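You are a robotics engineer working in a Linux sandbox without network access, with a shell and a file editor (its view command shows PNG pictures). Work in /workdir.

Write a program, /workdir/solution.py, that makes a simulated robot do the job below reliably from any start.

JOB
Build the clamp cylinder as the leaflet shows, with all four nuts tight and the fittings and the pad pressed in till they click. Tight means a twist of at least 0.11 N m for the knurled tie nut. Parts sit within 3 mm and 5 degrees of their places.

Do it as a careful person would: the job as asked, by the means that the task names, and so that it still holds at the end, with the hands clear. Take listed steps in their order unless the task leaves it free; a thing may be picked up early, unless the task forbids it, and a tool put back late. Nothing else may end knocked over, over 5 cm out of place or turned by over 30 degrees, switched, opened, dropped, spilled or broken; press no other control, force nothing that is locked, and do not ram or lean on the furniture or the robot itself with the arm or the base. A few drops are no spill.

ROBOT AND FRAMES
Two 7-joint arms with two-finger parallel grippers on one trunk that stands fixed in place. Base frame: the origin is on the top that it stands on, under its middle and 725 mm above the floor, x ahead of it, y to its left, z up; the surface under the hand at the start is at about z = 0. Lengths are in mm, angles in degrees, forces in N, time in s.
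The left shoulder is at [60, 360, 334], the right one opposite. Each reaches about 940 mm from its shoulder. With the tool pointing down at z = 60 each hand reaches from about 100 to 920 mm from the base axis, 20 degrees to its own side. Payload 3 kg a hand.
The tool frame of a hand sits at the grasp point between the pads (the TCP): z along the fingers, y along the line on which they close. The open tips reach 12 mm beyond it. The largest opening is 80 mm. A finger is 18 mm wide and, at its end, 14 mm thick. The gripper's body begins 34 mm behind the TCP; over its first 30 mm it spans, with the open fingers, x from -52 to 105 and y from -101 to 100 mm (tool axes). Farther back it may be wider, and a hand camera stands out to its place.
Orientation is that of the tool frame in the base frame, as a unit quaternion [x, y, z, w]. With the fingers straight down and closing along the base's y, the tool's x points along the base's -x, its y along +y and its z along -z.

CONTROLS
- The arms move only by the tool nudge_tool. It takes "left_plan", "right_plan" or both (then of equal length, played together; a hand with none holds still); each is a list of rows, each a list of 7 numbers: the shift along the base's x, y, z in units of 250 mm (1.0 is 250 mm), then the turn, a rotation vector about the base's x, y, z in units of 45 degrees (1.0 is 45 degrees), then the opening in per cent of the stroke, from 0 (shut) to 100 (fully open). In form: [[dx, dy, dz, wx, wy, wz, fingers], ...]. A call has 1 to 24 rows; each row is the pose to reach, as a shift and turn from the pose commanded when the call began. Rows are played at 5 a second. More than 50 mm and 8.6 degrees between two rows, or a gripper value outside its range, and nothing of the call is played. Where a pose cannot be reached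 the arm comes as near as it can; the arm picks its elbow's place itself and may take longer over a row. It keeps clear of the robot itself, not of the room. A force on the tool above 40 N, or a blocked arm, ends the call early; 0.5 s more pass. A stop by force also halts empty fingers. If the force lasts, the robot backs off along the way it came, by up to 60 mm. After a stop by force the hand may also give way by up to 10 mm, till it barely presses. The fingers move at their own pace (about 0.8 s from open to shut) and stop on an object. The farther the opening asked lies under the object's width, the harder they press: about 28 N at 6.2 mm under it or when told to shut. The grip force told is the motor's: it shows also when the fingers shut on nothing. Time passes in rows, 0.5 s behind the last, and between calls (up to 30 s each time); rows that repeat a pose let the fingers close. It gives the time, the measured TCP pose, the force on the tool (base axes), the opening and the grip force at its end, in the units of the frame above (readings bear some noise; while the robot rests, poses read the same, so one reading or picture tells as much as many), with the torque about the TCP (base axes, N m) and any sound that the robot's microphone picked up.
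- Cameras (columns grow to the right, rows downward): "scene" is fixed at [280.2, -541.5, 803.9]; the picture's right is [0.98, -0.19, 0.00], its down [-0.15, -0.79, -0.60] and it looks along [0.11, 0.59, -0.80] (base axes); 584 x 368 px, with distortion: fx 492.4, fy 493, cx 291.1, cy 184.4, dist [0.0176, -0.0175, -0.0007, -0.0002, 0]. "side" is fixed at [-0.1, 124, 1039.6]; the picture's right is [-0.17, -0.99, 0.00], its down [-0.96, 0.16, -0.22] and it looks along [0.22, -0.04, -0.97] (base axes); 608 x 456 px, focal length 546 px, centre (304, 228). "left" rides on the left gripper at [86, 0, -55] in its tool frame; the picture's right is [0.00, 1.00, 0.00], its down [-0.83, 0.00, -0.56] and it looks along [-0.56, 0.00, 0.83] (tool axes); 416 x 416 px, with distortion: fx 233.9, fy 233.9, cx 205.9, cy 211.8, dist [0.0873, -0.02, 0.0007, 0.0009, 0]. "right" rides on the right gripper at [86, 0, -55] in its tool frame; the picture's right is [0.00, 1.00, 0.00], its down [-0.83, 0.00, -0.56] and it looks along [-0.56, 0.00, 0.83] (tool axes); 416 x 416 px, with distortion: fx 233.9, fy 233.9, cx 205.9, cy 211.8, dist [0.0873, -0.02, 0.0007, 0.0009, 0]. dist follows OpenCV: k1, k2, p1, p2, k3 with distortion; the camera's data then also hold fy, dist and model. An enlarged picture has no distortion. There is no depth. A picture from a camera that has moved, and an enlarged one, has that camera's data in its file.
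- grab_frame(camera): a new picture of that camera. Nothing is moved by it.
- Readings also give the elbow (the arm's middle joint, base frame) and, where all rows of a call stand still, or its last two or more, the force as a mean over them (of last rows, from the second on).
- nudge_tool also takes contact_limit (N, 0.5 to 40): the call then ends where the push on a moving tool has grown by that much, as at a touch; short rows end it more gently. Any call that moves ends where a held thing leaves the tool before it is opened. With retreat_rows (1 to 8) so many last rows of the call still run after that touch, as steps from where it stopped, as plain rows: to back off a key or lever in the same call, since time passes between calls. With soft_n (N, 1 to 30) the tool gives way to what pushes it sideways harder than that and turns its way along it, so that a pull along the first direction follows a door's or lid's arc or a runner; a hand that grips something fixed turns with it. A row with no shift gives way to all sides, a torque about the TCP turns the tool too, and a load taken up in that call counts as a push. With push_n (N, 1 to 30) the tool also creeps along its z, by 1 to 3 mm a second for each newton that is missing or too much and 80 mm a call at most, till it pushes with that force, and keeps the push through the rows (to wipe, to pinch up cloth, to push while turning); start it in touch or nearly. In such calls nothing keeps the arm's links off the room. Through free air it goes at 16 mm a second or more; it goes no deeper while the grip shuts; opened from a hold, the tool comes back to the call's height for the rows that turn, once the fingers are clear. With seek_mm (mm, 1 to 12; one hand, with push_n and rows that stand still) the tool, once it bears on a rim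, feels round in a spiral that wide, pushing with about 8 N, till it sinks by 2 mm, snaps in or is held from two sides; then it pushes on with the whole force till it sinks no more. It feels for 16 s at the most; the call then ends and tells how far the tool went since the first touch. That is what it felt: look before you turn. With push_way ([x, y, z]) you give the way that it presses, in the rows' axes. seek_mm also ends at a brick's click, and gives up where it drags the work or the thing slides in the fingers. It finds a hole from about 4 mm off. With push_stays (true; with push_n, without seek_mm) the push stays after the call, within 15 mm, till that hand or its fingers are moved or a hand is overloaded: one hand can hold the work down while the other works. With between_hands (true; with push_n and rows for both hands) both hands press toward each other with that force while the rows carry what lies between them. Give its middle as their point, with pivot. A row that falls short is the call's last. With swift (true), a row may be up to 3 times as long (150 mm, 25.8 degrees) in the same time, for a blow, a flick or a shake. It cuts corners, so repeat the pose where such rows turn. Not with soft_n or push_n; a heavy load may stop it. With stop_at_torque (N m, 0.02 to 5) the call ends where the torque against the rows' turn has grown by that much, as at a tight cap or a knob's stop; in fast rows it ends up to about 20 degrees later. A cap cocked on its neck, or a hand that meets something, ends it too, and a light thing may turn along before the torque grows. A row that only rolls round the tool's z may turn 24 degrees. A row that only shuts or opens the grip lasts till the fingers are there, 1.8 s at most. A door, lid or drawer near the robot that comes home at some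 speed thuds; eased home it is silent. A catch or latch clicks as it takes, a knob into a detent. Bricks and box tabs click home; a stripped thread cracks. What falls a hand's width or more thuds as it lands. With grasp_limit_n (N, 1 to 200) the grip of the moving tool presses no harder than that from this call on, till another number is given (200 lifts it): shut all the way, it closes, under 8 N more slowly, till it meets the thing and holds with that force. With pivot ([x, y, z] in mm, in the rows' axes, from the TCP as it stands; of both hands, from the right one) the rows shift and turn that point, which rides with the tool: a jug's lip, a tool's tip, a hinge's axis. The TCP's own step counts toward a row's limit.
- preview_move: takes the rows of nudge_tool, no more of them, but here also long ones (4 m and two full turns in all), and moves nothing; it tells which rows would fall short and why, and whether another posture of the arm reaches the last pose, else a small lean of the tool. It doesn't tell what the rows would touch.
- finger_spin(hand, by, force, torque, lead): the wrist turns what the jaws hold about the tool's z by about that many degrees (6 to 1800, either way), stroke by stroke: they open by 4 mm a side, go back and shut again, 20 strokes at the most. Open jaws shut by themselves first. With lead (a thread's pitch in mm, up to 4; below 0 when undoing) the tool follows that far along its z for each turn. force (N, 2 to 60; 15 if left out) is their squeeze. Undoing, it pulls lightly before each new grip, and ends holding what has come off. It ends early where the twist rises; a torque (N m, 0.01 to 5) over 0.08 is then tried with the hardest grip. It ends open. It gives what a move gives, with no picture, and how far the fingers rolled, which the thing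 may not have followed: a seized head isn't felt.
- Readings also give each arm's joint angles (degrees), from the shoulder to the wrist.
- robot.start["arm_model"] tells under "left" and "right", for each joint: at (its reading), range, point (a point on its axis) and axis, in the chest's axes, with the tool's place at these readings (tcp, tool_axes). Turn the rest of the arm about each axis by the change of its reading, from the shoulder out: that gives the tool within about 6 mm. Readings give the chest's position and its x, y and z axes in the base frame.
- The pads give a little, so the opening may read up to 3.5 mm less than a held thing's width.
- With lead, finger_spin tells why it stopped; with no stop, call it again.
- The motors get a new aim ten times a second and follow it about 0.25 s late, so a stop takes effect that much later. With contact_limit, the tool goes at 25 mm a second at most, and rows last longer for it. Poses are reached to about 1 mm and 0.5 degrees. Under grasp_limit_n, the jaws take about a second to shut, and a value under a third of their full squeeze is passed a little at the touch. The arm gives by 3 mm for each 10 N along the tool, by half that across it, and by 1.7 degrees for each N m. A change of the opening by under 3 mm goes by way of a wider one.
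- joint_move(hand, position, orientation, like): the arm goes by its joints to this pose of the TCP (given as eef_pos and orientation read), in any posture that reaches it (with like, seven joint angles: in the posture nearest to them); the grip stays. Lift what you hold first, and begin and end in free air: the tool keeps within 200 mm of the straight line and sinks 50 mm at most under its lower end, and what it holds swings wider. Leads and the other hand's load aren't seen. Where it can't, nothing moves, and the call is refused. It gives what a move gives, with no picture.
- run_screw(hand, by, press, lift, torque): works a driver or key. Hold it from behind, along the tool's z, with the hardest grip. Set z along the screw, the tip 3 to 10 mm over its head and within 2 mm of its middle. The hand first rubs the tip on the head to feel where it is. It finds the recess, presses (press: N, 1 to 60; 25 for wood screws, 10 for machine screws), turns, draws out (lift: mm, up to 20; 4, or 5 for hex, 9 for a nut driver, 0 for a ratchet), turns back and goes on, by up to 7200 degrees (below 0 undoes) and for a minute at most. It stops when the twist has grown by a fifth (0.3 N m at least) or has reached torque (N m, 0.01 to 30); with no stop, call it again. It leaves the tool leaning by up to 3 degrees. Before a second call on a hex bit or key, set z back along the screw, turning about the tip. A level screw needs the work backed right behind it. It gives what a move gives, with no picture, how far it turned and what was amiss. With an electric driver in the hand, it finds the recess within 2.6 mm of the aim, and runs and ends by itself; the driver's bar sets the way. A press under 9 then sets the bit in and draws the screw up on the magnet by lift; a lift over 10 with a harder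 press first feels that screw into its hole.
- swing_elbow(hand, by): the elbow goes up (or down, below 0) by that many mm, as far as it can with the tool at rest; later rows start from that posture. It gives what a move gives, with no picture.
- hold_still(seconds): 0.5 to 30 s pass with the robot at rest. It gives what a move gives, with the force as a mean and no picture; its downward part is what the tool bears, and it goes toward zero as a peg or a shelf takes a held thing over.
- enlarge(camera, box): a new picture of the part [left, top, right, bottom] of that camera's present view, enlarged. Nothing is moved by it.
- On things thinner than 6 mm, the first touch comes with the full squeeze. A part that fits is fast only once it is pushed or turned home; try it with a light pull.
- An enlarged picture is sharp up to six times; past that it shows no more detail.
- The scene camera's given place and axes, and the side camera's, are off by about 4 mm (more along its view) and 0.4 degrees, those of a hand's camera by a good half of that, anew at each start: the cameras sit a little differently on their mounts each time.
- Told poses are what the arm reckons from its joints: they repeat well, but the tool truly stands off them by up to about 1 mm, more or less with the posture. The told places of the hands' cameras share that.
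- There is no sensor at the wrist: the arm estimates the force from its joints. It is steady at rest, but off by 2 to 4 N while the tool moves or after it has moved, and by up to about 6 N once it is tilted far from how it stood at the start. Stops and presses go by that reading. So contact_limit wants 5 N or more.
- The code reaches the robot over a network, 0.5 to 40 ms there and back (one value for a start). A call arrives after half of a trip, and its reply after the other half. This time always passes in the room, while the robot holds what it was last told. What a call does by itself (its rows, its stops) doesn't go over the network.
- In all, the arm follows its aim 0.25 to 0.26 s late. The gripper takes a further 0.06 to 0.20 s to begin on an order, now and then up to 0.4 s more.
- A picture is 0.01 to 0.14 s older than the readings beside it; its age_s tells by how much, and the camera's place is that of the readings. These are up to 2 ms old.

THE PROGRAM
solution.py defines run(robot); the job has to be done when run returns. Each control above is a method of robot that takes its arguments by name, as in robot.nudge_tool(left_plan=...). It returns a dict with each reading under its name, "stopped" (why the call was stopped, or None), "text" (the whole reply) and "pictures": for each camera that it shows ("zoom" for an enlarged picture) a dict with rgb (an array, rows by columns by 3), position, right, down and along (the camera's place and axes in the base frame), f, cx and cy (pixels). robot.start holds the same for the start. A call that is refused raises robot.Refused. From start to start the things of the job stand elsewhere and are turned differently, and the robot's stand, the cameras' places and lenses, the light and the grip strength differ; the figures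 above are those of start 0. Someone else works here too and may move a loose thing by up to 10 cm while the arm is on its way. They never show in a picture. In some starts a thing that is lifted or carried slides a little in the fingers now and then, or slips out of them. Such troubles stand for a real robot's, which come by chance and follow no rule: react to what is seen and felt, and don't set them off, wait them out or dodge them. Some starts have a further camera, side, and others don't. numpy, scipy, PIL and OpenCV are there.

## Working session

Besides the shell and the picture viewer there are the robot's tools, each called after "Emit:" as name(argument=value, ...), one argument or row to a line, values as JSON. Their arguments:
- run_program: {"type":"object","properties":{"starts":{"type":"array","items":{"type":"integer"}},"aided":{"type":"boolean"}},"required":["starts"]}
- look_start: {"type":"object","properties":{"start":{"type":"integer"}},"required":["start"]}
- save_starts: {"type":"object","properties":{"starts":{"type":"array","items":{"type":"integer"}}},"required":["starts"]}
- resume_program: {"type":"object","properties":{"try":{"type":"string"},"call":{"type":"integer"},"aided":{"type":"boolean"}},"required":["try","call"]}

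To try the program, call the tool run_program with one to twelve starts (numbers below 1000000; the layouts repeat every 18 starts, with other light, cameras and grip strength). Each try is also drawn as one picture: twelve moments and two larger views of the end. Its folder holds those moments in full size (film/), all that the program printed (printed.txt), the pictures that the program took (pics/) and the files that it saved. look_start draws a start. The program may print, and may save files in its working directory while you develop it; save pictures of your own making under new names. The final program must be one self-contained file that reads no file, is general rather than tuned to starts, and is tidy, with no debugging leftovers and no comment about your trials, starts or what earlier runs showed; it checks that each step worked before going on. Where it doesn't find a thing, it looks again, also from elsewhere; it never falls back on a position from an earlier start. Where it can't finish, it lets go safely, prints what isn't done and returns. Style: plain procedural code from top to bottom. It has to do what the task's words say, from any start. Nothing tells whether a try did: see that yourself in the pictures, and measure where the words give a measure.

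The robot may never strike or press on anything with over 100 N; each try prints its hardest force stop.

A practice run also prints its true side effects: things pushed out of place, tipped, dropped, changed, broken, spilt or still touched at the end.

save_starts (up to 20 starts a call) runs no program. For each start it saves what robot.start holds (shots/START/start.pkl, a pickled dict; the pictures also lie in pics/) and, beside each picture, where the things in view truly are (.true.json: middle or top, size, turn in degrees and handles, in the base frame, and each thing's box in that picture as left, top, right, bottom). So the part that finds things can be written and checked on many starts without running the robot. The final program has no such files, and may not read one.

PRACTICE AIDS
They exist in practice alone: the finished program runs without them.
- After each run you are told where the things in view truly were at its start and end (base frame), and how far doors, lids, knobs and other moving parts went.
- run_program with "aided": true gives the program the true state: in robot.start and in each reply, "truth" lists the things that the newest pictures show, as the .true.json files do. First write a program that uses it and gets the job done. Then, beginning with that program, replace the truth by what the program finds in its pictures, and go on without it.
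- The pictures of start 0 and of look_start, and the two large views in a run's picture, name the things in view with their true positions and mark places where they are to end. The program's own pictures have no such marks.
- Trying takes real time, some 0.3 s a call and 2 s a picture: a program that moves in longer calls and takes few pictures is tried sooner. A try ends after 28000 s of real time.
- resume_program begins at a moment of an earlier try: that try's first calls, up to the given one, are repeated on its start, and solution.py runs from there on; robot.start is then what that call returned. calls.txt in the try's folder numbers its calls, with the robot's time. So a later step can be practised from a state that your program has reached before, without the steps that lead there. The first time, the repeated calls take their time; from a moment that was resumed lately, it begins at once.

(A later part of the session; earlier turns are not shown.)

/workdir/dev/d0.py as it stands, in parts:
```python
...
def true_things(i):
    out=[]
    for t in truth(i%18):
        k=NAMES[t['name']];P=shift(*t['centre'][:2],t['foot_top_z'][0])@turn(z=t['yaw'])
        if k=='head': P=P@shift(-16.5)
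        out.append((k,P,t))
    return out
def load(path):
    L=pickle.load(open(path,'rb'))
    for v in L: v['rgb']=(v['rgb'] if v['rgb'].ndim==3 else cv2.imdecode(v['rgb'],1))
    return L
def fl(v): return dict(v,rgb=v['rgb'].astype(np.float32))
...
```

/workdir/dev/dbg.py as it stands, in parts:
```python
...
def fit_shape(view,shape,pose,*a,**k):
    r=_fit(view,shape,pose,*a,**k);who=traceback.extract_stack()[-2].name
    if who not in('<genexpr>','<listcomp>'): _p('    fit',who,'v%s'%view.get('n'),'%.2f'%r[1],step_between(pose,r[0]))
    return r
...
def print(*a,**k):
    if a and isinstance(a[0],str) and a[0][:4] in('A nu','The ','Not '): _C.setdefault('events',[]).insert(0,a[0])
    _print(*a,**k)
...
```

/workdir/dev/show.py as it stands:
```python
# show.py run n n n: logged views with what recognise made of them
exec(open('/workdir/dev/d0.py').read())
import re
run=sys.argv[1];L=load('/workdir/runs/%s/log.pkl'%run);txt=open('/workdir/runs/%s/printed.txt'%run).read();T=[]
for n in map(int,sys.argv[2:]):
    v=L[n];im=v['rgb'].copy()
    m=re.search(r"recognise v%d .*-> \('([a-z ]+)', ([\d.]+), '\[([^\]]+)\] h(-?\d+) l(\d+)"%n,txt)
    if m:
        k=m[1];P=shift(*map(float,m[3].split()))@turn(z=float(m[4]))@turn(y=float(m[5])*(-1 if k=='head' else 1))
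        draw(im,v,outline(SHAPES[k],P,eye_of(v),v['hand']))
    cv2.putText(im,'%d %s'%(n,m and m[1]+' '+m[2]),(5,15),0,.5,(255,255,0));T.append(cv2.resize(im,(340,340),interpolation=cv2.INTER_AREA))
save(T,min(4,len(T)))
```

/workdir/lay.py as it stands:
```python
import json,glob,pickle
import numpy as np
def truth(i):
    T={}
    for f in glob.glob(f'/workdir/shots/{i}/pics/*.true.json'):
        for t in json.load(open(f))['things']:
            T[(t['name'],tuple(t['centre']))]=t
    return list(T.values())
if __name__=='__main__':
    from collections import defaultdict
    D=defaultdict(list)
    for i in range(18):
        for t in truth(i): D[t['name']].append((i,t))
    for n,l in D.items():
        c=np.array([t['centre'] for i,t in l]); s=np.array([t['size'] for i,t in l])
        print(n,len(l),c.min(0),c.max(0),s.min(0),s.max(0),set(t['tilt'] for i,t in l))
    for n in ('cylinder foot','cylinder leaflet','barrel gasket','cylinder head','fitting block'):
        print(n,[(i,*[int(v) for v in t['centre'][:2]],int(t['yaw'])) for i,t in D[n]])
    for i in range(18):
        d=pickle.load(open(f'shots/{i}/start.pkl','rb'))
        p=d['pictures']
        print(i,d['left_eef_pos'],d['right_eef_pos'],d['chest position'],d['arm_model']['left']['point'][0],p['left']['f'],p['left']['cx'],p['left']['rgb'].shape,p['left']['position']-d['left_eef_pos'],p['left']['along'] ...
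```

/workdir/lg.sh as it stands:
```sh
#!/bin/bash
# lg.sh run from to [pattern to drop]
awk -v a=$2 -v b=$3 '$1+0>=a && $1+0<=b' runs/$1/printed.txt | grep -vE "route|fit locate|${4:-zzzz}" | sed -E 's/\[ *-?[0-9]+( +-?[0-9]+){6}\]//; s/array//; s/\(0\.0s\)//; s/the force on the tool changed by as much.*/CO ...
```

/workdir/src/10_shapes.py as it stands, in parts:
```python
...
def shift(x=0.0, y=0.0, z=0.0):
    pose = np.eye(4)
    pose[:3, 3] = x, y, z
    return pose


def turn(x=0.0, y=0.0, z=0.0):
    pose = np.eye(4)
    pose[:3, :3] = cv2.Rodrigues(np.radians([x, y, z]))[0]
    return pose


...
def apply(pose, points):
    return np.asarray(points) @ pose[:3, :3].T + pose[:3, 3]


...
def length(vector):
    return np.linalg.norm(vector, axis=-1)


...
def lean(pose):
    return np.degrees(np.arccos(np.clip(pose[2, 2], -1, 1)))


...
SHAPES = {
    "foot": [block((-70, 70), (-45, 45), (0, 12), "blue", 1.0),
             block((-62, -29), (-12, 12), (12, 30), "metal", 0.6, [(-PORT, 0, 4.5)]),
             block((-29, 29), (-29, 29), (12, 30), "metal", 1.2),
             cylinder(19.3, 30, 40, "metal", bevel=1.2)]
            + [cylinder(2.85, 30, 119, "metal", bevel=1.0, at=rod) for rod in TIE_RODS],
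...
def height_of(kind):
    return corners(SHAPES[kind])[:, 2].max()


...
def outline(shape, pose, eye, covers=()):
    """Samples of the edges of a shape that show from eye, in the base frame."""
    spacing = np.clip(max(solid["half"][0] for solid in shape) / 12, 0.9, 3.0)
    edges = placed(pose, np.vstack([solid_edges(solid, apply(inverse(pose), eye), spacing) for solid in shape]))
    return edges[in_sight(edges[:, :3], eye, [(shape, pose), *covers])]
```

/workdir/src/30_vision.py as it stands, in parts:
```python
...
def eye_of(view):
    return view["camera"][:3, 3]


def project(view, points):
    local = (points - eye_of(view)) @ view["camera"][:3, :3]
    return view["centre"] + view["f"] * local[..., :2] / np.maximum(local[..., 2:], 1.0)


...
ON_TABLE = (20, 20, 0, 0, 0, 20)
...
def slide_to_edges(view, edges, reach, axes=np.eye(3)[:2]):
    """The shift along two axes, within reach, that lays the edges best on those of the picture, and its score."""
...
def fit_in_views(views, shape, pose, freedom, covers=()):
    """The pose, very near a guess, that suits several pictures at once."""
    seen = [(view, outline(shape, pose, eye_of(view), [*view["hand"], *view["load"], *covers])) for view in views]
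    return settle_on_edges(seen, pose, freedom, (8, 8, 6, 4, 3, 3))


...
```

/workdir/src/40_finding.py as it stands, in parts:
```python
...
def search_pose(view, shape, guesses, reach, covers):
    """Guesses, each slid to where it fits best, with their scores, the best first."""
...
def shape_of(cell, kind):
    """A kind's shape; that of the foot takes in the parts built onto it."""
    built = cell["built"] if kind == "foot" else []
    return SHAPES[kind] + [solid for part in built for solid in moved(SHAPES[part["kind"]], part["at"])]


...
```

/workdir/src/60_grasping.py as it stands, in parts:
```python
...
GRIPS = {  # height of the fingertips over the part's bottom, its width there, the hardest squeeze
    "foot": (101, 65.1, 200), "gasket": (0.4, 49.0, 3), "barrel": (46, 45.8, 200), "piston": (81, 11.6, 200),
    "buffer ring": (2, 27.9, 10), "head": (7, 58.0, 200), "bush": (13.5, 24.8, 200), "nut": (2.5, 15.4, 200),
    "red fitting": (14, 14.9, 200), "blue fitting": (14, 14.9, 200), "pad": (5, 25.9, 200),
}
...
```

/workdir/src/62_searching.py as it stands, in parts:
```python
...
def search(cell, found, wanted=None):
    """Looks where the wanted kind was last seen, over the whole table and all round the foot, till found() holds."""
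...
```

View /tmp/m.png

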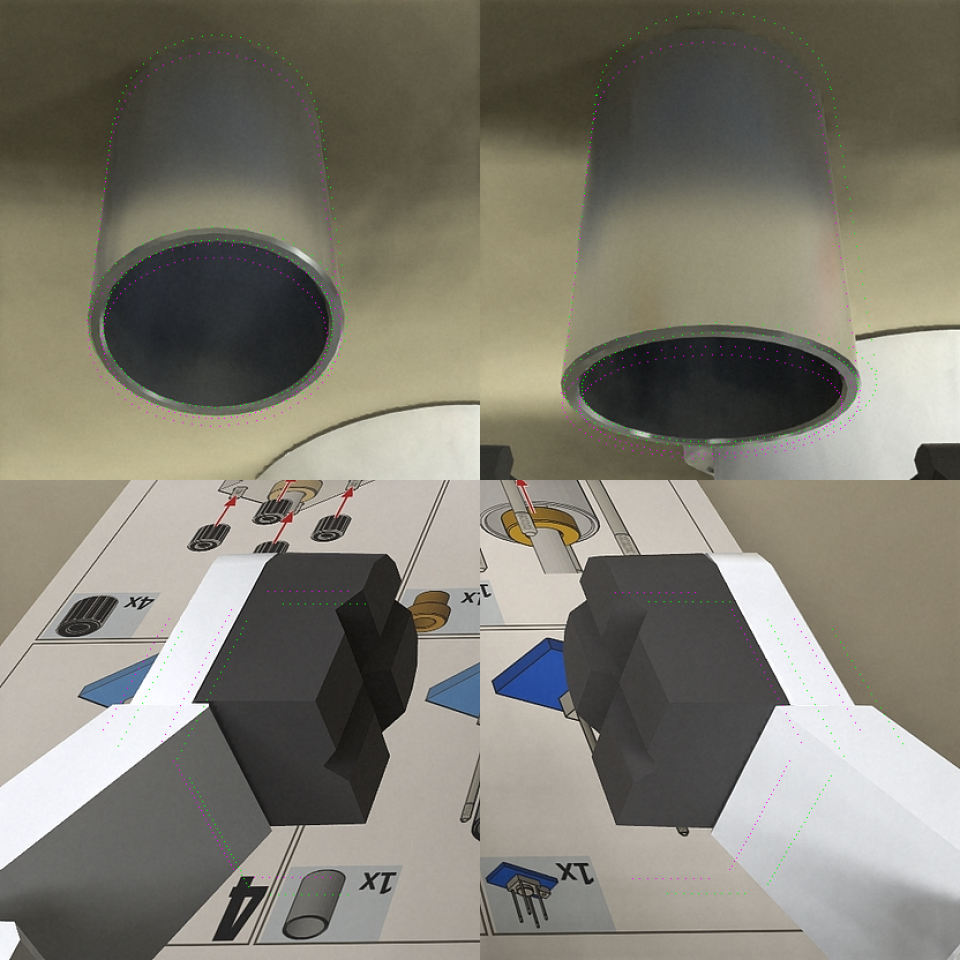

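```bash
cd /workdir && cat > dev/t19.py <<'EOF'
exec(open('/workdir/dev/d0.py').read())
import re
R={}
for d in sorted(glob.glob('/workdir/runs/040*')+glob.glob('/workdir/runs/035*')):
    st=int(d.split('start')[1]);L=load(d+'/log.pkl');txt=open(d+'/printed.txt').read()
    TT={k:P for k,P,t in true_things(st)}
    kind=None;seq=[]
    for l in txt.splitlines():
        m=re.search(r'========== (.*) call',l)
        if m: kind=m[1];seq=[]
        m=re.search(r'fit close_in v(\d+)',l)
        if m and kind in('barrel','piston'):
            seq.append(int(m[1]))
            if len(seq)==2:
                th=[t for t in L[seq[0]]['things'] if t['kind']==kind]
                if not th or lean(th[0]['pose'])>45 or length((th[0]['pose']-TT[kind])[:2,3])>12: continue
                o=[]
                for give in (0,2):
                    pose=th[0]['pose'];views=[];sup=[]
                    for n,reach in zip(seq,(12,5)):
                        v=fl(L[n]);pose,b=fit_shape(v,SHAPES[kind],pose,reach,(20,20,give,0,0,5),v['hand']);views.append(v);sup.append(b)
                        pose=fit_in_views(views,SHAPES[kind],pose,(3,3,give,0,0,3))
                    e=(pose-TT[kind])[:3,3];o.append('%s %s'%(np.array(sup),e));R.setdefault((kind,give),[]).append((min(sup),length(e[:2])))
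                print(st,kind,*o)
for k,v in R.items(): v=np.array(v);print(k,v.mean(axis=0),v[:,0].min(),v[:,1].max())
EOF
python3 dev/t19.py
```

```text
113 barrel [0.61 0.54] [-1.86 -0.83  0.  ] [0.62 0.61] [-1.42 -0.41 -0.83]
113 piston [0.54 0.48] [-1.67  0.04  0.  ] [0.56 0.48] [-1.59  0.15 -1.12]
114 barrel [0.59 0.68] [ 0.12 -0.28  0.  ] [0.58 0.62] [-0.04 -0.22  0.38]
114 piston [0.42 0.47] [ 1.21 -1.28  0.  ] [0.47 0.47] [ 0.64 -1.14  2.03]
116 barrel [0.47 0.49] [-0.4  -2.53  0.  ] [0.54 0.57] [ 0.17 -1.33 -1.23]
116 piston [0.51 0.46] [-0.   -0.86  0.  ] [0.5  0.44] [ 0.22 -0.75 -0.56]
117 barrel [0.53 0.47] [-0.65 -1.22  0.  ] [0.56 0.66] [ 0.24 -1.52 -1.3 ]
117 piston [0.39 0.47] [ 1.23 -1.24  0.  ] [0.39 0.48] [ 1.09 -1.32  0.48]
120 barrel [0.55 0.02] [1.69 2.5  0.  ] [0.55 0.02] [2.15 2.51 0.38]
120 piston [0.5  0.48] [-0.81  0.85  0.  ] [0.51 0.48] [-0.51  0.77 -0.89]
121 barrel [0.64 0.61] [-0.43  0.97  0.  ] [0.57 0.63] [-0.45  0.69 -0.39]
121 piston [0.45 0.47] [0.69 0.58 0.  ] [0.47 0.53] [ 1.03  0.66 -2.03]
122 barrel [0.59 0.58] [-1.09 -0.68  0.  ] [0.59 0.59] [-0.69 -0.47 -0.69]
122 piston [0.52 0.49] [0.32 0.81 0.  ] [0.54 0.51] [-0.55  0.1   2.84]
123 barrel [0.57 0.61] [-0.25  1.28  0.  ] [0.56 0.6 ] [-0.04  1.3  -0.29]
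123 piston [0.49 0.52] [2.45 1.04 0.  ] [0.47 0.51] [2.16 1.03 0.84]
126 barrel [0.51 0.36] [ 5.84 -3.85  0.  ] [0.6  0.53] [ 1.24 -0.74 -2.14]
126 barrel [0.36 0.33] [ 4.06 -1.74  0.  ] [0.58 0.51] [ 1.37 -0.84 -1.89]
126 barrel [0.46 0.35] [ 5.85 -3.85  0.  ] [0.59 0.53] [ 1.31 -0.8  -2.27]
126 barrel [0.49 0.37] [ 5.87 -3.51  0.  ] [0.6  0.53] [ 1.24 -0.75 -2.15]
126 barrel [0.45 0.35] [ 5.73 -3.7   0.  ] [0.57 0.51] [ 1.56 -0.71 -1.99]
126 barrel [0.6  0.57] [ 0.52 -0.64  0.  ] [0.6  0.62] [ 1.06 -0.72 -1.64]
126 piston [0.54 0.58] [ 1.05 -1.43  0.  ] [0.54 0.58] [ 0.68 -2.17 -2.74]
127 barrel [0.57 0.56] [-1.44  0.62  0.  ] [0.56 0.57] [-1.14  0.64 -0.36]
127 piston [0.52 0.51] [ 0.65 -0.01  0.  ] [0.52 0.5 ] [0.19 0.02 0.86]
128 barrel [0.64 0.55] [ 0.3  -0.61  0.  ] [0.64 0.63] [-0.09 -0.08 -0.97]
128 piston [0.38 0.43] [-0.05  0.01  0.  ] [0.37 0.48] [-0.19 -0.11  0.9 ]
129 barrel [0.57 0.61] [-0.35  0.46  0.  ] [0.57 0.61] [0.28 0.56 0.83]
129 piston [0.58 0.57] [ 0.28 -0.47  0.  ] [0.58 0.59] [ 0.71 -0.45  0.77]
130 barrel [0.57 0.56] [-0.62 -0.5   0.  ] [0.57 0.6 ] [-0.53 -0.14 -0.43]
130 piston [0.62 0.58] [0.85 1.24 0.  ] [0.62 0.61] [ 1.04  1.88 -1.47]
131 barrel [0.55 0.54] [-0.42 -1.43  0.  ] [0.56 0.57] [-0.15 -1.17 -0.44]
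131 piston [0.47 0.46] [-0.87 -0.54  0.  ] [0.46 0.46] [-0.9  -0.48  0.03]
132 barrel [0.66 0.67] [-0.9   0.87  0.  ] [0.67 0.63] [-1.19  0.98  0.83]
132 piston [0.52 0.54] [-0.16  0.28  0.  ] [0.55 0.55] [-1.    0.53  2.27]
140 barrel [0.6  0.62] [ 0.06 -0.69  0.  ] [0.6  0.61] [ 0.11 -0.65 -0.07]
140 piston [0.52 0.61] [-0.2  -0.38  0.  ] [0.46 0.63] [-0.85 -0.87  2.44]
('barrel', 0) [0.49 2.52] 0.021094658939299602 7.002096836628195
('barrel', 2) [0.54 1.23] 0.02011778221025283 3.304224358701544
('piston', 0) [0.48 1.12] 0.37600675990133325 2.660473259088551
('piston', 2) [0.49 1.22] 0.37426992123413866 2.3952963317992526
```

```bash
cd /workdir && ./lg.sh 040_start129 76 260 "recognise.*None" | head -120
```

```text
 76.2 #61 r nudge 4 [344.2, 151.9, 137.5] F [-0.1, 0.1, 0.0] w 48.3 2.6 
 76.2 fit_in_views ('[342.9 151.9 -0.9] h-156 l0', ([ 0.1, -0.3, -0.7, 0. , 0. , 0.3])) 
 77.1 #63 r nudge 1 [343.2, 151.6, 133.8] F [1.8, 0.7, -0.4] w 48.3 3.6 
 77.1 line_up [342.9 151.9 29.1] h-156 l0 (9.4s)
 80.8 #64 r nudge 16 {'cl': 6} [342.9, 152.1, 87.5] F [0.1, 0.0, 0.8] w 48.3 2.8 
 80.8 lower want 48.0 got 47.8 off [-0.2 0.3] (4.2s)
 82.2 #65 r nudge 1 [342.8, 152.1, 87.5] F [0.3, 0.2, 1.1] w 61.2 0.1 
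 84.0 #66 r nudge 6 [342.8, 151.4, 170.0] F [0.4, -1.0, -1.2] w 61.2 0.2 
 84.0 fit_in_views ('[342.8 152.2 -0.6] h-156 l0', ([-0.1, -0. , -0.1, 0. , 0. , 0. ])) 
 84.0 fit shows_on_foot v47 0.75 [-0. 0.4 0.4 0. 0. 0. ]
 84.0 is_seated True (2.0s)
 84.0 add_part ========== barrel call 68 real 218
 84.0 plan_transfer ('right', 15, 'tilt 0', '[552.3 85.7 0. ] h1 l0') (1.7s)
 87.1 #69 r nudge 6 [551.8, 86.2, 137.8] F [0.8, -1.4, 0.2] w 57.3 0.1 
 87.1 fit close_in v51 0.34 [-1. 0.1 0. 0. 0. -0. ]
 87.1 fit_in_views ('[552.2 86.4 0. ] h-159 l0', ([0.8, 0.5, 0. , 0. , 0. , 0.1])) 
 87.1 forget barrel 
 87.1 recognise v53 ['barrel', 'head'] [0] -> ('barrel', 0.58, '[552.1 86.3 0. ] h-8 l0') (4.8s)
 87.1 !! Setback in close_in: the part is no longer where it was seen
 95.3 #78 r nudge 3 [552.6, 86.6, 183.4] F [0.4, -1.1, -1.0] w 57.3 0.0 
 95.3 add_part ========== barrel call 78 real 244
 95.3 plan_transfer ('right', 15, 'tilt 0', '[552.1 86.3 0. ] h-8 l0') (1.5s)
 97.5 #79 r nudge 2 [551.8, 86.4, 137.6] F [1.1, 1.0, -0.2] w 57.3 0.2 
 97.5 fit close_in v59 0.56 [ 0.1 -0.1 0. 0. 0. -0.1]
 97.5 fit_in_views ('[552.2 86.1 0. ] h-158 l0', ([0., 0., 0., 0., 0., 0.])) 
 100.8 #84 r nudge 5 [551.9, 85.7, 79.3] F [1.1, -0.7, -0.3] w 57.3 0.0 
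 100.8 fit close_in v60 0.61 [-0.6 0.5 0. 0. 0. -0.2]
 100.8 fit_in_views ('[551.6 86.5 0. ] h-158 l0', ([ 0. , -0.2, 0. , 0. , 0. , -0. ])) 
 102.4 #86 r nudge 5 {'cl': 8} [551.9, 86.3, 57.5] F [-0.7, 0.1, 1.1] w 57.3 0.0 
 104.1 #87 r nudge 2 [551.9, 86.3, 57.5] F [-0.1, 0.1, 1.0] w 45.3 31.2 
 104.1 forget barrel 
 104.1 fit check_grip v61 0.56 [ 0.6 -0. 0.3 -0. -0.2 0. ]
 105.2 #89 r nudge 3 [551.4, 85.8, 87.4] F [-0.3, 0.8, -0.6] w 45.3 30.8 
 105.2 vantage_near (([0., 0.]), np.float64(0.93)) 
 107.7 #90 r nudge 8 [342.8, 153.0, 226.6] F [0.8, -0.4, -0.7] w 45.3 31.2 
 107.7 fit_in_views ('[343.4 151.9 0.2] h-156 l0', ([-0.1, -0. , -0. , 0. , 0. , 0. ])) 
 107.7 fit check_grip v63 0.67 [-0.3 -0.1 0.2 -0. -0.2 0. ]
 109.2 #93 r nudge 4 [344.1, 152.3, 184.5] F [1.0, -0.8, 0.7] w 45.3 31.1 
 109.2 fit_in_views ('[343.1 152. -0. ] h-156 l0', ([ 0. , -0.1, -0.1, 0. , 0. , 0. ])) (0.1s)
 110.1 #95 r nudge 1 [343.1, 152.0, 181.8] F [0.3, -1.1, 0.6] w 45.3 31.0 
 110.1 line_up [343.1 152. 34. ] h-156 l0 (8.7s)
 115.5 #96 r nudge 24 {'cl': 6} [343.2, 152.6, 111.1] F [0.3, 0.2, -0.6] w 45.3 30.6 
 117.7 #97 r nudge 7 {'cl': 6} [343.6, 152.5, 91.6] F [1.7, 1.2, 1.0] w 45.3 31.0 row 7: CONTACT
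 117.7 lower want 0.0 got 0.1 off [0.4 0.4] (9.9s)
 119.1 #98 r nudge 1 [343.2, 152.0, 91.3] F [2.1, -0.3, 1.0] w 57.3 0.1 
 120.8 #99 r nudge 6 [342.9, 151.8, 170.5] F [-0.5, -0.7, -1.3] w 57.3 0.0 
 120.8 fit_in_views ('[343. 152. -0.4] h-156 l0', ([-0.1, -0. , -0.1, 0. , 0. , -0. ])) 
 120.8 fit shows_on_foot v66 0.71 [ 0.8 -0.1 0.2 0. 0. 0. ]
 120.8 is_seated True (2.3s)
 120.8 add_part ========== piston call 101 real 285
 120.8 plan_transfer ('right', 20, 'tilt 28', '[164.3 212.8 0. ] h0 l0') (1.8s)
 124.3 #102 r nudge 5 [166.6, 212.8, 173.6] F [1.1, -1.4, 0.1] w 23.4 0.1 
 124.3 fit close_in v68 0.58 [-3. 0.6 0. 0. 0. 0.1]
 124.3 fit_in_views ('[161.3 213.4 0. ] h-180 l0', ([-0. , 0.1, 0. , 0. , 0. , 0. ])) 
 126.1 #105 r nudge 5 [164.5, 213.6, 121.9] F [1.5, -0.8, 0.6] w 23.4 0.0 
 126.1 fit close_in v69 0.57 [0.1 0.2 0. 0. 0. 0. ]
 126.1 fit_in_views ('[161.3 213.5 0. ] h-180 l0', ([-0.1, -0.1, 0. , 0. , 0. , -0. ])) (0.1s)
 128.0 #107 r nudge 6 {'cl': 8} [163.3, 213.5, 94.8] F [1.3, -0.6, 2.1] w 23.4 0.1 
 129.1 #108 r nudge 2 [163.3, 213.6, 94.9] F [0.6, -0.3, 2.4] w 11.7 31.2 
 129.1 forget piston 
 129.1 fit check_grip v70 0.60 [-0. -0.1 -0. -0. -0.5 0. ]
 130.3 #110 r nudge 3 [162.9, 212.8, 124.7] F [-0.2, -1.3, -1.2] w 11.7 31.4 
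 130.3 vantage_near (([0., 0.]), np.float64(0.51)) 
 132.6 #111 r nudge 8 [345.0, 153.0, 263.8] F [-0.4, -0.1, -2.4] w 11.7 31.2 
 132.6 forget foot 
 132.6 !! Setback in locate_foot: the foot is no longer where it was seen
 132.6 add_part ========== piston call 121 real 333
 132.6 look_over [343. 152. -0.4]
 146.7 #122 r nudge 24 [517.7, -518.3, 293.7] F [0.6, 0.7, -1.2] w 11.7 31.0 
 148.4 #123 r nudge 6 [429.3, -631.4, 300.2] F [0.4, -0.4, -1.7] w 11.7 31.6 
 150.0 #124 r joint 0 [429.2, -631.5, 300.2] F [-0.6, -0.5, -2.4] w 11.7 30.1 
 152.8 #125 l joint 0 [429.1, 631.2, 300.8] F [-1.4, 0.4, 0.4] w 80.1 0.1 
 155.8 #126 l nudge 12 [331.3, 158.5, 190.5] F [-0.8, 0.7, -1.4] w 80.1 0.1 
 157.5 #127 l joint 0 [331.5, 158.4, 190.6] F [-0.9, 2.6, 0.0] w 80.1 0.1 
 157.5 find_leaflet (0.0, False) 
 157.5 recognise v82 ['foot'] [0] -> ('foot', 0.72, '[344.2 152. 0. ] h-156 l0') (1.8s)
 162.4 #131 l nudge 12 [429.4, 631.9, 300.6] F [-0.4, 0.4, 0.5] w 80.1 0.1 
 164.2 #132 l joint 0 [429.3, 631.6, 300.5] F [-0.7, 0.5, -0.7] w 80.1 0.0 
 164.2 vantage_near (([0., 0.]), np.float64(0.51)) (0.1s)
 167.1 #133 r joint 0 [429.7, -631.0, 300.5] F [1.1, -0.3, -2.0] w 11.7 30.7 
 172.5 #134 r nudge 24 [472.8, 30.6, 270.2] F [1.9, -1.6, -2.3] w 11.7 31.2 
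 174.2 #135 r nudge 6 [344.9, 152.8, 264.0] F [1.0, -2.0, -2.3] w 11.7 31.2 
 176.3 #136 r joint 0 [345.4, 152.4, 264.5] F [-1.1, -1.2, -2.6] w 11.7 31.0 
 176.3 forget foot 
 176.3 !! Setback in locate_foot: the foot is no longer where it was seen
 176.3 add_part ========== piston call 147 real 415
 176.3 look_over [344.2 152. 0. ]
 191.2 #148 r nudge 24 [518.0, -518.7, 293.2] F [0.6, 1.3, -2.6] w 11.7 30.8 
 192.7 #149 r nudge 5 [429.8, -631.3, 300.5] F [1.1, 1.1, -2.3] w 11.7 31.3 
 194.2 #150 r joint 0 [429.5, -631.8, 300.0] F [-0.6, -0.5, -3.9] w 11.7 30.4 
 196.9 #151 l joint 0 [429.4, 631.3, 299.8] F [0.0, -0.1, -0.4] w 80.1 0.2 
 199.9 #152 l nudge 12 [332.1, 158.6, 190.9] F [-1.9, 1.5, -1.2] w 80.1 0.0 
 201.7 #153 l joint 0 [332.6, 158.7, 190.4] F [-1.4, 2.1, -0.4] w 80.1 0.0 
 201.7 find_leaflet (0.0, False) 
 201.7 recognise v96 ['foot'] [0] -> ('foot', 0.72, '[344.1 151.9 0. ] h-156 l0') (1.8s)
 201.7 put_down [ 460. -210. 4.] h160 l0
 206.4 #157 r joint 0 [429.3, -631.4, 300.2] F [2.4, 0.2, -2.3] w 11.7 30.7 
 210.2 #158 r nudge 24 [449.8, -376.5, 226.7] F [1.0, -1.0, 0.0] w 0.0 22.3 thud row 16: the held thing left the tool; the commanded pose is now the measured one
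 210.2 !! Setback in travel: the hand was stopped on its way
 211.3 #159 r nudge 1 [449.7, -376.8, 226.6] F [1.8, -1.1, -0.4] w 20.1 0.1 
 211.3 add_part ========== piston call 159 real 454
 211.3 look_over [305.5 -81.5 113.3]
 215.0 #160 r nudge 15 [429.0, -631.6, 301.1] F [0.6, 0.4, -0.1] w 20.1 0.0 
 217.7 #161 r joint 0 [429.3, -631.1, 300.7] F [-1.2, -0.3, 1.1] w 20.1 0.0 
 219.7 #162 l nudge 6 [293.5, -74.9, 190.6] F [-2.1, 1.3, -0.9] w 80.1 0.1 
 219.7 find_leaflet (0.0, False) 
 224.9 #168 l nudge 11 [470.6, 300.1, 390.3] F [0.2, -0.9, 0.5] w 80.1 0.0 
 224.9 find_leaflet (np.float32(0.49), '[521.3 402.1 0. ] h-4 l56') (1.1s)
 229.3 #171 l nudge 9 [429.3, 632.1, 299.8] F [-0.8, 0.2, -0.1] w 80.1 0.0 
 231.0 #172 l joint 0 [429.6, 631.5, 300.2] F [-1.0, 0.9, -1.0] w 80.1 0.0 
 233.7 #173 r joint 0 [428.6, -631.8, 300.4] F [1.3, 0.6, 1.4] w 20.1 0.1 
 236.6 #174 r nudge 11 [470.1, -199.6, 390.8] F [2.0, -1.5, 0.4] w 20.1 0.0 
 238.2 #175 r joint 0 [470.2, -200.1, 390.6] F [1.4, -1.6, 0.8] w 20.1 0.0 
 238.2 find_leaflet (np.float32(0.12), '[ 635.2 -395.2 0. ] h30 l56') (0.7s)
 238.2 recognise v108 ['piston', 'buffer ring', 'bush'] [0] -> ('piston', 0.65, '[ 374.9 -472.3 21.3] h-150 l99') (4.0s)
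 238.2 make_handy [ 374.9 -472.3 21.3] h-150 l99
 238.2 plan_transfer ('right', 28, 'tilt 41', '[ 374.9 -472.3 21.3] h-150 l99') (1.3s)
 252.9 #183 r nudge 21 [334.8, -495.2, 104.4] F [-0.9, -0.6, -1.2] w 24.0 0.0 
 252.9 fit close_in v114 0.66 [-0.3 1. 0. -0. 0. 0.5]
 252.9 fit_in_views ('[ 374.1 -471.3 21.3] h-149 l99', ([-0.5, 0. , 0. , 0. , -0. , 0.7])) 
```

```bash
cd /workdir && grep -E "fit locate_foot" runs/040_start129/printed.txt | head -24 | cut -c1-100; python3 dev/show.py 040_start129 51 59 71 72 65 82;  for d in runs/040* runs/035*; do echo -n "$d "; awk '/=====/{k=$4} /fit locate_foot/{if($5<0.53) printf "%s:%s ",k,$5}' $d/printed.txt; echo; done
```

```text
  74.8     fit locate_foot v43 0.71 [-2.3  0.1 -0.2  0.   0.  -0.2]
  76.2     fit locate_foot v45 0.69 [-0.6  0.8  0.4  0.   0.   0.2]
  84.0     fit locate_foot v46 0.75 [ 0.1  0.4  0.3  0.   0.  -0.4]
 107.7     fit locate_foot v62 0.75 [ 0.6 -0.3  0.8  0.   0.   0.2]
 109.2     fit locate_foot v64 0.74 [-0.3  0.2 -0.1  0.   0.   0. ]
 120.8     fit locate_foot v65 0.74 [ 0.1  0.  -0.3  0.   0.  -0.1]
 132.6     fit locate_foot v71 0.42 [ 0.2 -0.3  0.7  0.   0.   0.3]
 132.6     fit locate_foot v71 0.42 [ 0.5 -0.4  0.9  0.   0.   2. ]
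 176.3     fit locate_foot v84 0.42 [-1.1 -0.2  0.1  0.   0.   0.2]
 176.3     fit locate_foot v84 0.37 [0.  1.  0.8 0.  0.  2.3]
 291.8     fit locate_foot v125 0.73 [-0.2 -0.2  0.2  0.   0.  -0.1]
 293.4     fit locate_foot v127 0.70 [0.1 0.4 0.4 0.  0.  0. ]
 304.0     fit locate_foot v128 0.66 [-0.1  0.4 -0.3  0.   0.  -0. ]
 319.6     fit locate_foot v135 0.72 [-0.4 -0.1 -0.5  0.   0.  -0. ]
 321.2     fit locate_foot v137 0.71 [-0.   0.5  0.1  0.   0.   0. ]
 328.7     fit locate_foot v138 0.68 [-0.1  0.4 -0.4  0.   0.  -0. ]
 360.6     fit locate_foot v153 0.70 [ 0.4 -0.6  0.1  0.   0.   0. ]
 371.8     fit locate_foot v155 0.64 [ 0.7 -0.  -0.1  0.   0.  -0.4]
 385.1     fit locate_foot v161 0.73 [-0.3  0.  -0.5  0.   0.   0.2]
 386.9     fit locate_foot v163 0.76 [ 0.2 -0.3  0.2  0.   0.  -0.4]
 398.5     fit locate_foot v164 0.61 [-0.  -0.2 -0.3  0.   0.  -0. ]
 410.8     fit locate_foot v170 0.56 [0.6 1.3 0.2 0.  0.  0.2]
 412.6     fit locate_foot v172 0.57 [-0.6 -0.2  0.1  0.   0.   0. ]
 417.2     fit locate_foot v173 0.58 [-0.2 -0.2 -0.3  0.   0.   0.2]
runs/040_start126 
runs/040_start127 nut:0.49 nut:0.49 nut:0.43 nut:0.45 nut:0.47 nut:0.47 turning:0.50 turning:0.49 turning:0.47 turning:0.47 
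runs/040_start128 
runs/040_start129 piston:0.42 piston:0.42 piston:0.42 piston:0.37 
runs/040_start130 nut:0.50 nut:0.50 red:0.52 
runs/040_start131 red:0.44 red:0.44 
runs/040_start132 
runs/040_start140 
runs/035_start113 red:0.47 red:0.47 
runs/035_start114 
runs/035_start116 turning:0.48 turning:0.48 turning:0.52 turning:0.49 turning:0.49 nut:0.51 nut:0.51 
runs/035_start117 nut:0.52 
runs/035_start120 
runs/035_start121 
runs/035_start122 nut:0.47 nut:0.49 turning:0.50 turning:0.49 
runs/035_start123 
```

View /tmp/m.png

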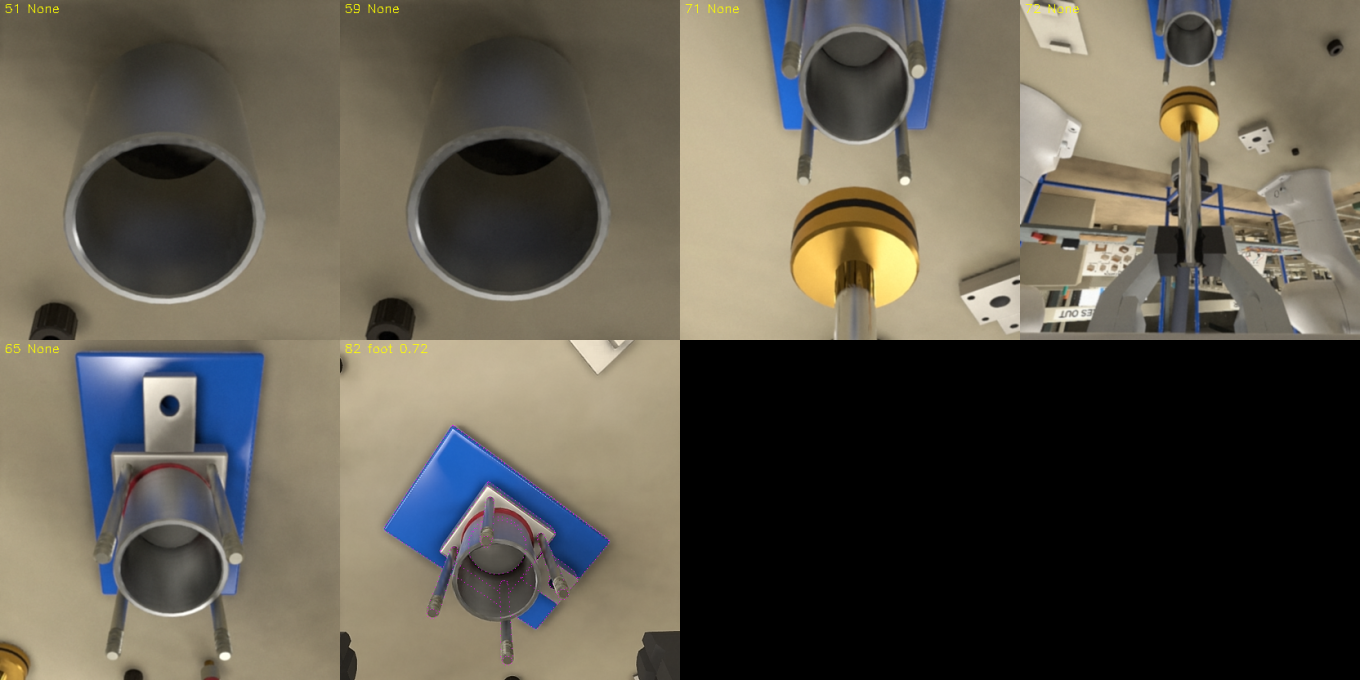

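```bash
cd /workdir && cat > dev/t20.py <<'EOF'
exec(open('/workdir/dev/d0.py').read())
import re
rng=np.random.default_rng(0)
def fit2(view, shape, pose, reach, freedom=ON_TABLE, covers=(), axes=np.eye(3)[:2]):
    edges = outline(shape, pose, eye_of(view), covers)
    if len(edges)>8 and reach>6:
        pose = shift(*slide_to_edges(view, edges, reach, axes)[0]) @ pose;reach/=5
    return fit_shape(view,shape,pose,reach,freedom,covers,axes)
F=[];C=[]
for d in sorted(glob.glob('/workdir/runs/040*')):
    L=load(d+'/log.pkl');txt=open(d+'/printed.txt').read()
    ns=sorted(set(map(int,re.findall(r'fit locate_foot v(\d+)',txt))))
    for n in ns[::4]:
        v=fl(L[n]);cell=dict(built=v['built']);th=[t for t in v['things'] if t['kind']=='foot']
        if not th: continue
        shape=shape_of(cell,'foot');covers=v['hand']+v['load'];a=rng.uniform(0,7);r=rng.uniform(25,60)
        P=shift(r*np.cos(a),r*np.sin(a))@th[0]['pose']@turn(z=rng.uniform(-10,10))
        f=fit2(v,shape,P,15,(20,20,1,0,0,20),covers)
        g=search_pose(v,shape,[P@turn(z=y) for y in range(-8,9,2)],15,covers)
        f=max([f,fit_shape(v,shape,g[0][0],2,(20,20,1,0,0,20),covers)],key=lambda f:f[1])
        if length((f[0]-th[0]['pose'])[:2,3])>4: F.append(f[1])
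    for n in map(int,re.findall(r'fit close_in v(\d+)',txt)):
        v=fl(L[n]);th=min((t for t in v['things'] if t['kind'] in GRIPS),key=lambda t:length(project(v,apply(t['pose'],[0,0,height_of(t['kind'])/2]))-np.array(v['rgb'].shape[:2])/2))
        P=shift(*rng.uniform(-1,1,2))@th['pose']
        a=fit_shape(v,SHAPES[th['kind']],P,12,(20,20,0,0,0,5),v['hand']);b=fit2(v,SHAPES[th['kind']],P,12,(20,20,0,0,0,5),v['hand'])
        C.append((a[1],b[1]))
        if abs(a[1]-b[1])>0.06: print(d[-3:],n,th['kind'],'%.2f %.2f'%(a[1],b[1]),(a[0]-b[0])[:2,3])
print(len(F),np.sort(F)[-15:]);print(len(C),np.mean(C,axis=0))
EOF
time python3 dev/t20.py
```

```text
126 43 barrel 0.32 0.51 [-1.03  0.33]
126 158 barrel 0.32 0.49 [-1.15  0.43]
126 264 piston 0.39 0.55 [ 1.2  -0.01]
126 358 nut 0.49 0.64 [-0.12 -0.76]
126 413 red fitting 0.62 0.80 [-0.57  0.01]
127 52 piston 0.42 0.52 [-1.37  0.47]
128 53 piston 0.44 0.53 [-0.72  0.07]
129 51 barrel 0.36 0.57 [-1.01 -0.32]
129 59 barrel 0.35 0.57 [-0.88 -0.5 ]
129 287 pad 0.42 0.57 [-1.81  0.8 ]
131 51 gasket 0.40 0.48 [-0.34 -0.44]
132 58 piston 0.46 0.55 [-0.56  0.63]
132 59 piston 0.40 0.54 [-0.71  0.8 ]
94 [0.24 0.24 0.25 0.26 0.27 0.27 0.27 0.3  0.33 0.33 0.33 0.34 0.36 0.37 0.37]
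242 [0.63 0.64]
real	1m28.747s
user	1m27.736s
sys	0m1.284s
```

```bash
cd /workdir && ./lg.sh 040_start131 205 262 "recognise.*None" | head -40; echo; grep -E "stop_at_torque|go_to_nut" runs/040_start130/printed.txt | awk '/go_to_nut/{printf "\n%s %s %s %s %s ",$1,$3,$4,$5,$6} /stop_at/{printf "%s",(/torque grew/?"X":".")}'; echo; for d in runs/040*; do echo -n "$d "; grep -E "stop_at_torque|go_to_nut \(" $d/printed.txt | sed -E 's/.* w [0-9.]+ ([0-9]+)\..*torque grew.*/X \1/; s/.*stop_at.* w [0-9.]+ ([0-9]+)\..*/. \1/' | awk '/go_to_nut/{printf " %s:",substr($3,3,1);next} {printf "%s",$1;g=$2} END{print " grip",g}'; done
```

```text
 209.9 #161 r nudge 15 [429.7, -631.1, 299.8] F [-0.9, 1.1, 1.5] w 39.8 0.0 
 212.6 #162 l joint 0 [429.2, 630.7, 299.9] F [0.2, 1.6, 0.6] w 79.9 0.0 
 217.6 #163 l nudge 21 [77.2, -138.3, 100.1] F [0.4, 0.8, 0.4] w 70.1 0.0 
 219.6 #164 l joint 0 [77.5, -139.7, 99.8] F [-0.4, 0.1, 0.0] w 70.1 0.0 
 219.6 fit close_in v93 0.86 [-0.7 -0.5 0. 0. 0. -0. ]
 219.6 fit_in_views ('[ 73.5 -138.5 -0. ] h153 l0', ([ 0., -0., 0., 0., 0., 0.])) 
 221.6 #169 l nudge 5 [76.7, -139.7, 99.8] F [-0.2, 0.3, -0.1] w 70.1 0.0 
 221.6 !! Setback in close_in: the fingers do not get to the part
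 222.7 #170 l nudge 3 [77.0, -139.7, 145.2] F [0.0, 1.1, -1.1] w 70.1 0.2 
 222.7 add_part ========== head call 170 real 421
 222.7 plan_transfer ('left', 73, 'tilt 28', '[ 73.5 -138.5 -0. ] h153 l0') (8.5s)
 233.2 #171 l nudge 24 [75.4, -139.7, 100.2] F [0.3, 1.0, 0.7] w 70.1 0.1 
 234.5 #172 l joint 0 [75.5, -139.2, 100.7] F [-0.4, 1.3, -0.2] w 70.1 0.1 
 234.5 fit close_in v96 0.67 [ 0.1 -0.4 0. 0. 0. -0.1]
 234.5 fit_in_views ('[ 73.6 -138.9 -0. ] h153 l0', ([ 0., -0., 0., 0., 0., 0.])) 
 236.3 #176 l nudge 5 [75.8, -140.6, 40.7] F [0.0, 0.4, 0.1] w 70.1 0.1 
 236.3 fit close_in v98 0.61 [ 0.5 -0.4 0. 0. 0. -0.1]
 236.3 fit_in_views ('[ 73.6 -139. -0. ] h153 l0', ([-0.5, 0.3, 0. , 0. , 0. , 0.1])) 
 237.9 #178 l nudge 5 {'cl': 8} [75.6, -140.2, 21.0] F [-0.4, 0.4, -0.1] w 70.1 0.1 
 239.2 #179 l nudge 2 [75.5, -140.3, 21.1] F [-0.6, 0.6, 0.3] w 57.8 23.6 
 239.2 forget head 
 239.2 fit check_grip v99 0.52 [ 1.9 0.2 -0.8 -0. -0.1 -0. ]
 240.4 #181 l nudge 3 [75.5, -139.2, 50.6] F [-0.1, 0.1, -1.6] w 57.8 22.8 
 240.4 vantage_near (([0., 0.]), np.float64(0.77)) (0.1s)
 243.8 #182 l nudge 14 [310.5, -35.6, 210.0] F [0.2, -0.1, -1.1] w 57.8 22.6 
 243.8 fit_in_views ('[307.6 -37.1 -0.3] h-129 l0', ([-0.1, -0.2, -0.1, 0. , 0. , -0.1])) 
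 243.8 fit check_grip v101 0.48 [ 0.2 -0. -0.1 -0. -0. 0. ]
 245.4 #185 l nudge 4 [308.3, -35.8, 168.7] F [0.3, 0.4, -0.2] w 57.8 23.1 
 245.4 fit_in_views ('[307.6 -37.2 -0.2] h-130 l0', ([-0.1, 0. , -0.1, 0. , 0. , -0. ])) (0.1s)
 246.3 #187 l nudge 1 [309.3, -34.9, 166.6] F [-0.2, -0.1, -1.3] w 57.8 23.0 
 246.3 line_up [307.6 -37.2 89.8] h-130 l0 (13.7s)
 251.0 #188 l nudge 19 {'cl': 6} [309.2, -35.9, 111.3] F [1.0, 0.2, 1.7] w 57.8 22.8 row 19: CONTACT
 251.0 lower want 0.0 got 0.4 off [ 0.1 -0.4] (7.8s)
 251.9 #189 l nudge 1 [309.2, -35.9, 111.3] F [1.0, 0.1, 1.1] w 69.8 0.0 
 253.2 #190 l nudge 4 [308.9, -35.4, 169.5] F [0.4, 0.7, -0.1] w 69.8 0.1 
 253.2 fit_in_views ('[307.4 -37.1 0.1] h-130 l0', ([0., 0., 0., 0., 0., 0.])) (0.1s)
 253.2 fit shows_on_foot v104 0.61 [-0.2 0.3 -0.1 0. 0. 0.2]
 253.2 is_seated True (2.7s)
 253.2 add_part ========== bush call 192 real 477
 257.9 #193 l nudge 19 [469.4, 300.1, 390.4] F [0.2, -0.1, 1.0] w 69.8 0.1 


285.9 ========== turning call 208 
290.2 ('right', np.float64(46.0), np.float64(0.0)) (6.0s) X..X.X.X.X.X.XX.X.XX
489.9 ========== turning call 310 
512.3 ('right', np.float64(46.0), np.float64(0.0)) (17.9s) .XX.XXX
640.5 ========== turning call 387 
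650.7 ('right', np.float64(46.0), np.float64(0.0)) (9.8s) XXX
756.8 ========== turning call 451 
761.0 ('right', np.float64(46.0), np.float64(0.0)) (6.0s) .X..XX.X.XX.XXX
runs/040_start126  r:XXX r:XX.XXX r:XX.XXX r:XXX grip 36
runs/040_start127  r:XX..XXX r:X.XXX l:..XXX r:.XXX grip 24
runs/040_start128  r:XXX r:XXX r:XXX r:XXX grip 41
runs/040_start129  r:.XXX r:XXX r:XXX r:XXX grip 30
runs/040_start130  r:X..X.X.X.X.X.XX.X.XX r:.XX.XXX r:XXX r:.X..XX.X.XX.XXX grip 26
runs/040_start131  r:XXX l:XXX l:................XXX l:..XXX grip 22
runs/040_start132  l:X.XXX r:X...XX.X.XX.XXX r:XXX r:X.X..XXX grip 25
runs/040_start140  r:XXX r:........X.XXX r:XXX r:X.XXX grip 41
```

```bash
cd /workdir && for d in runs/040*; do echo "$d "; grep -E "centre_on_nut gap|go_to_nut \(|stop_at_torque" $d/printed.txt | awk '/go_to_nut/{printf "\n  %s %s:",substr($3,3,1),$4;next} /gap/{printf " %.1f",$4} /stop_at/{printf "%s",(/torque grew/?"X":".")}' | sed 's/np.float64//'; echo; done
```

```text
runs/040_start126 

  r (46.0),: 5.9 5.1 4.6 4.1 3.4 2.9 2.6 1.9 1.6 1.4 0.4 -0.4 -0.2 0.1XXX
  r (46.0),: 5.7 4.9 4.2 4.0 3.1 2.8 2.1 1.8 1.3 0.8 0.5 -0.5 -0.9 -0.3 -0.3XX.XXX
  r (46.0),: 6.0 4.7 4.7 3.7 3.9 2.7 2.8 2.1 2.2 0.5 0.7 -0.4 0.1 -0.2XX.XXX
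  r (46.0),: 6.3 5.3 5.5 4.6 4.5 3.2 3.3 2.7 2.8 1.4 1.4 0.6 0.8 -0.2 0.3 0.3XXX
runs/040_start127 

  r (46.0),: 5.5 5.3 5.1 4.0 4.1 3.0 2.9 2.3 2.1 1.4 0.9 0.4 -0.3 -0.3 -0.3 -0.2XX..XXX
  r (46.0),: 5.2 4.8 4.7 4.2 3.4 3.0 2.4 2.0 1.3 0.9 0.1 -0.5 0.0 -0.3X.XXX
  l (46.0),: 5.2 4.3 4.1 3.3 2.9 2.1 2.1 1.5 1.1 0.5 0.3 -0.7 -1.1 -0.9 -1.3..XXX
  r (46.0),: 5.5 5.0 4.5 3.8 3.4 2.6 2.1 1.6 1.5 0.7 0.3 -0.3 -0.3 -0.8 -0.8.XXX
runs/040_start128 

  r (46.0),: 5.8 5.2 5.0 4.2 3.8 3.1 3.0 2.4 1.9 0.8 0.7 -0.3 -0.3 -0.3 0.0XXX
  r (46.0),: 5.6 5.3 4.5 4.2 3.5 2.8 2.5 2.1 1.8 1.2 0.8 0.2 0.0 -0.0 0.2XXX
  r (46.0),: 6.3 5.6 5.2 4.5 3.9 3.2 3.2 2.3 1.9 1.4 1.1 0.2 0.6 0.1XXX
  r (46.0),: 5.5 5.4 4.8 4.3 4.1 3.5 3.1 2.7 1.8 1.0 0.8 0.1 0.1 0.5 0.5XXX
runs/040_start129 

  r (46.0),: 5.9 4.0 3.5 3.6 3.2 2.4 2.0 1.4 0.6 0.2 -0.2 -0.9 -0.3 -1.6.XXX
  r (46.0),: 6.6 5.4 5.4 4.6 4.1 3.0 3.0 1.9 1.5 1.6 1.5 0.2 0.1 0.2 0.6XXX
  r (46.0),: 6.1 5.3 5.0 4.5 4.4 3.3 3.3 2.2 1.9 1.4 0.7 0.7 0.3 0.3XXX
  r (46.0),: 5.8 5.1 4.8 3.7 3.7 2.4 2.2 1.9 1.6 0.1 0.6 -0.7 0.1 -0.3XXX
runs/040_start130 

  r (46.0),: 5.3 4.3 4.0 3.5 2.9 2.7 2.1 1.7 0.6 0.4 -0.3 -0.8 -1.4 -0.6 -0.8X..X.X.X.X.X.XX.X.XX
  r (46.0),: 6.6 5.5 5.2 4.5 3.9 3.5 2.9 2.5 2.1 1.3 1.0 0.5 0.3 -0.1 0.1.XX.XXX
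  r (46.0),: 5.7 4.5 4.3 3.4 3.5 2.5 2.6 1.5 1.1 0.8 0.6 -0.7 -0.4 -0.9 -0.7XXX
  r (46.0),: 5.7 5.3 5.1 4.2 3.9 2.6 2.7 2.0 1.8 1.1 0.4 -0.3 -0.1 0.1.X..XX.X.XX.XXX
runs/040_start131 

  r (46.0),: 5.4 4.6 4.0 3.9 3.2 3.3 2.6 1.7 2.0 1.3 0.9 0.3 -0.3 -0.3 -0.2 -0.4XXX
  l (46.0),: 6.0 5.2 4.9 4.6 3.8 3.4 2.8 2.3 2.2 1.3 1.0 0.6 0.2 -0.1 -0.2 -0.2XXX
  l (40.25),: 5.5 4.7 4.7 3.8 4.1 3.9 2.9 2.9 2.6 2.1 1.8 1.7 1.4 1.2................XXX
  l (46.0),: 6.3 5.7 4.7 4.8 4.0 3.6 2.7 2.8 2.3 1.9 1.0 0.9 0.1 0.1 0.1 0.2..XXX
runs/040_start132 

  l (46.0),: 5.7 5.2 4.5 3.9 3.4 3.3 2.5 2.1 1.4 0.4 0.5 -0.2 -0.3X.XXX
  r (40.25),: 7.0 5.8 5.5 4.7 4.4 3.8 3.2 2.9 2.6 2.0 2.1 1.5 0.2 0.7 0.1 0.4 0.2X...XX.X.XX.XXX
  r (46.0),: 5.7 4.9 4.1 4.2 3.2 2.5 1.9 1.8 1.5 0.9 0.3 0.1 -0.5 -0.4 -0.9XXX
  r (46.0),: 5.9 5.3 4.3 3.6 3.2 2.6 2.2 1.7 0.9 0.7 -0.1 -0.3 -0.8 -0.7 -1.0X.X..XXX
runs/040_start140 

  r (46.0),: 5.6 5.3 4.9 4.4 3.7 2.7 3.0 1.3 1.5 0.8 0.9 0.3 -0.0XXX
  r (46.0),: 5.3 4.9 4.6 3.7 3.4 2.7 2.2 1.6 1.0 0.8 0.6 0.2........X.XXX
  r (46.0),: 5.2 4.6 4.8 3.5 3.3 2.5 2.1 1.8 1.1 0.8 -0.1 -0.6 -0.7 -0.6XXX
  r (46.0),: 5.5 5.1 5.1 4.5 4.1 3.2 2.9 2.4 2.2 1.1 0.9 0.2 -0.0 -0.1 -0.5X.XXX
```

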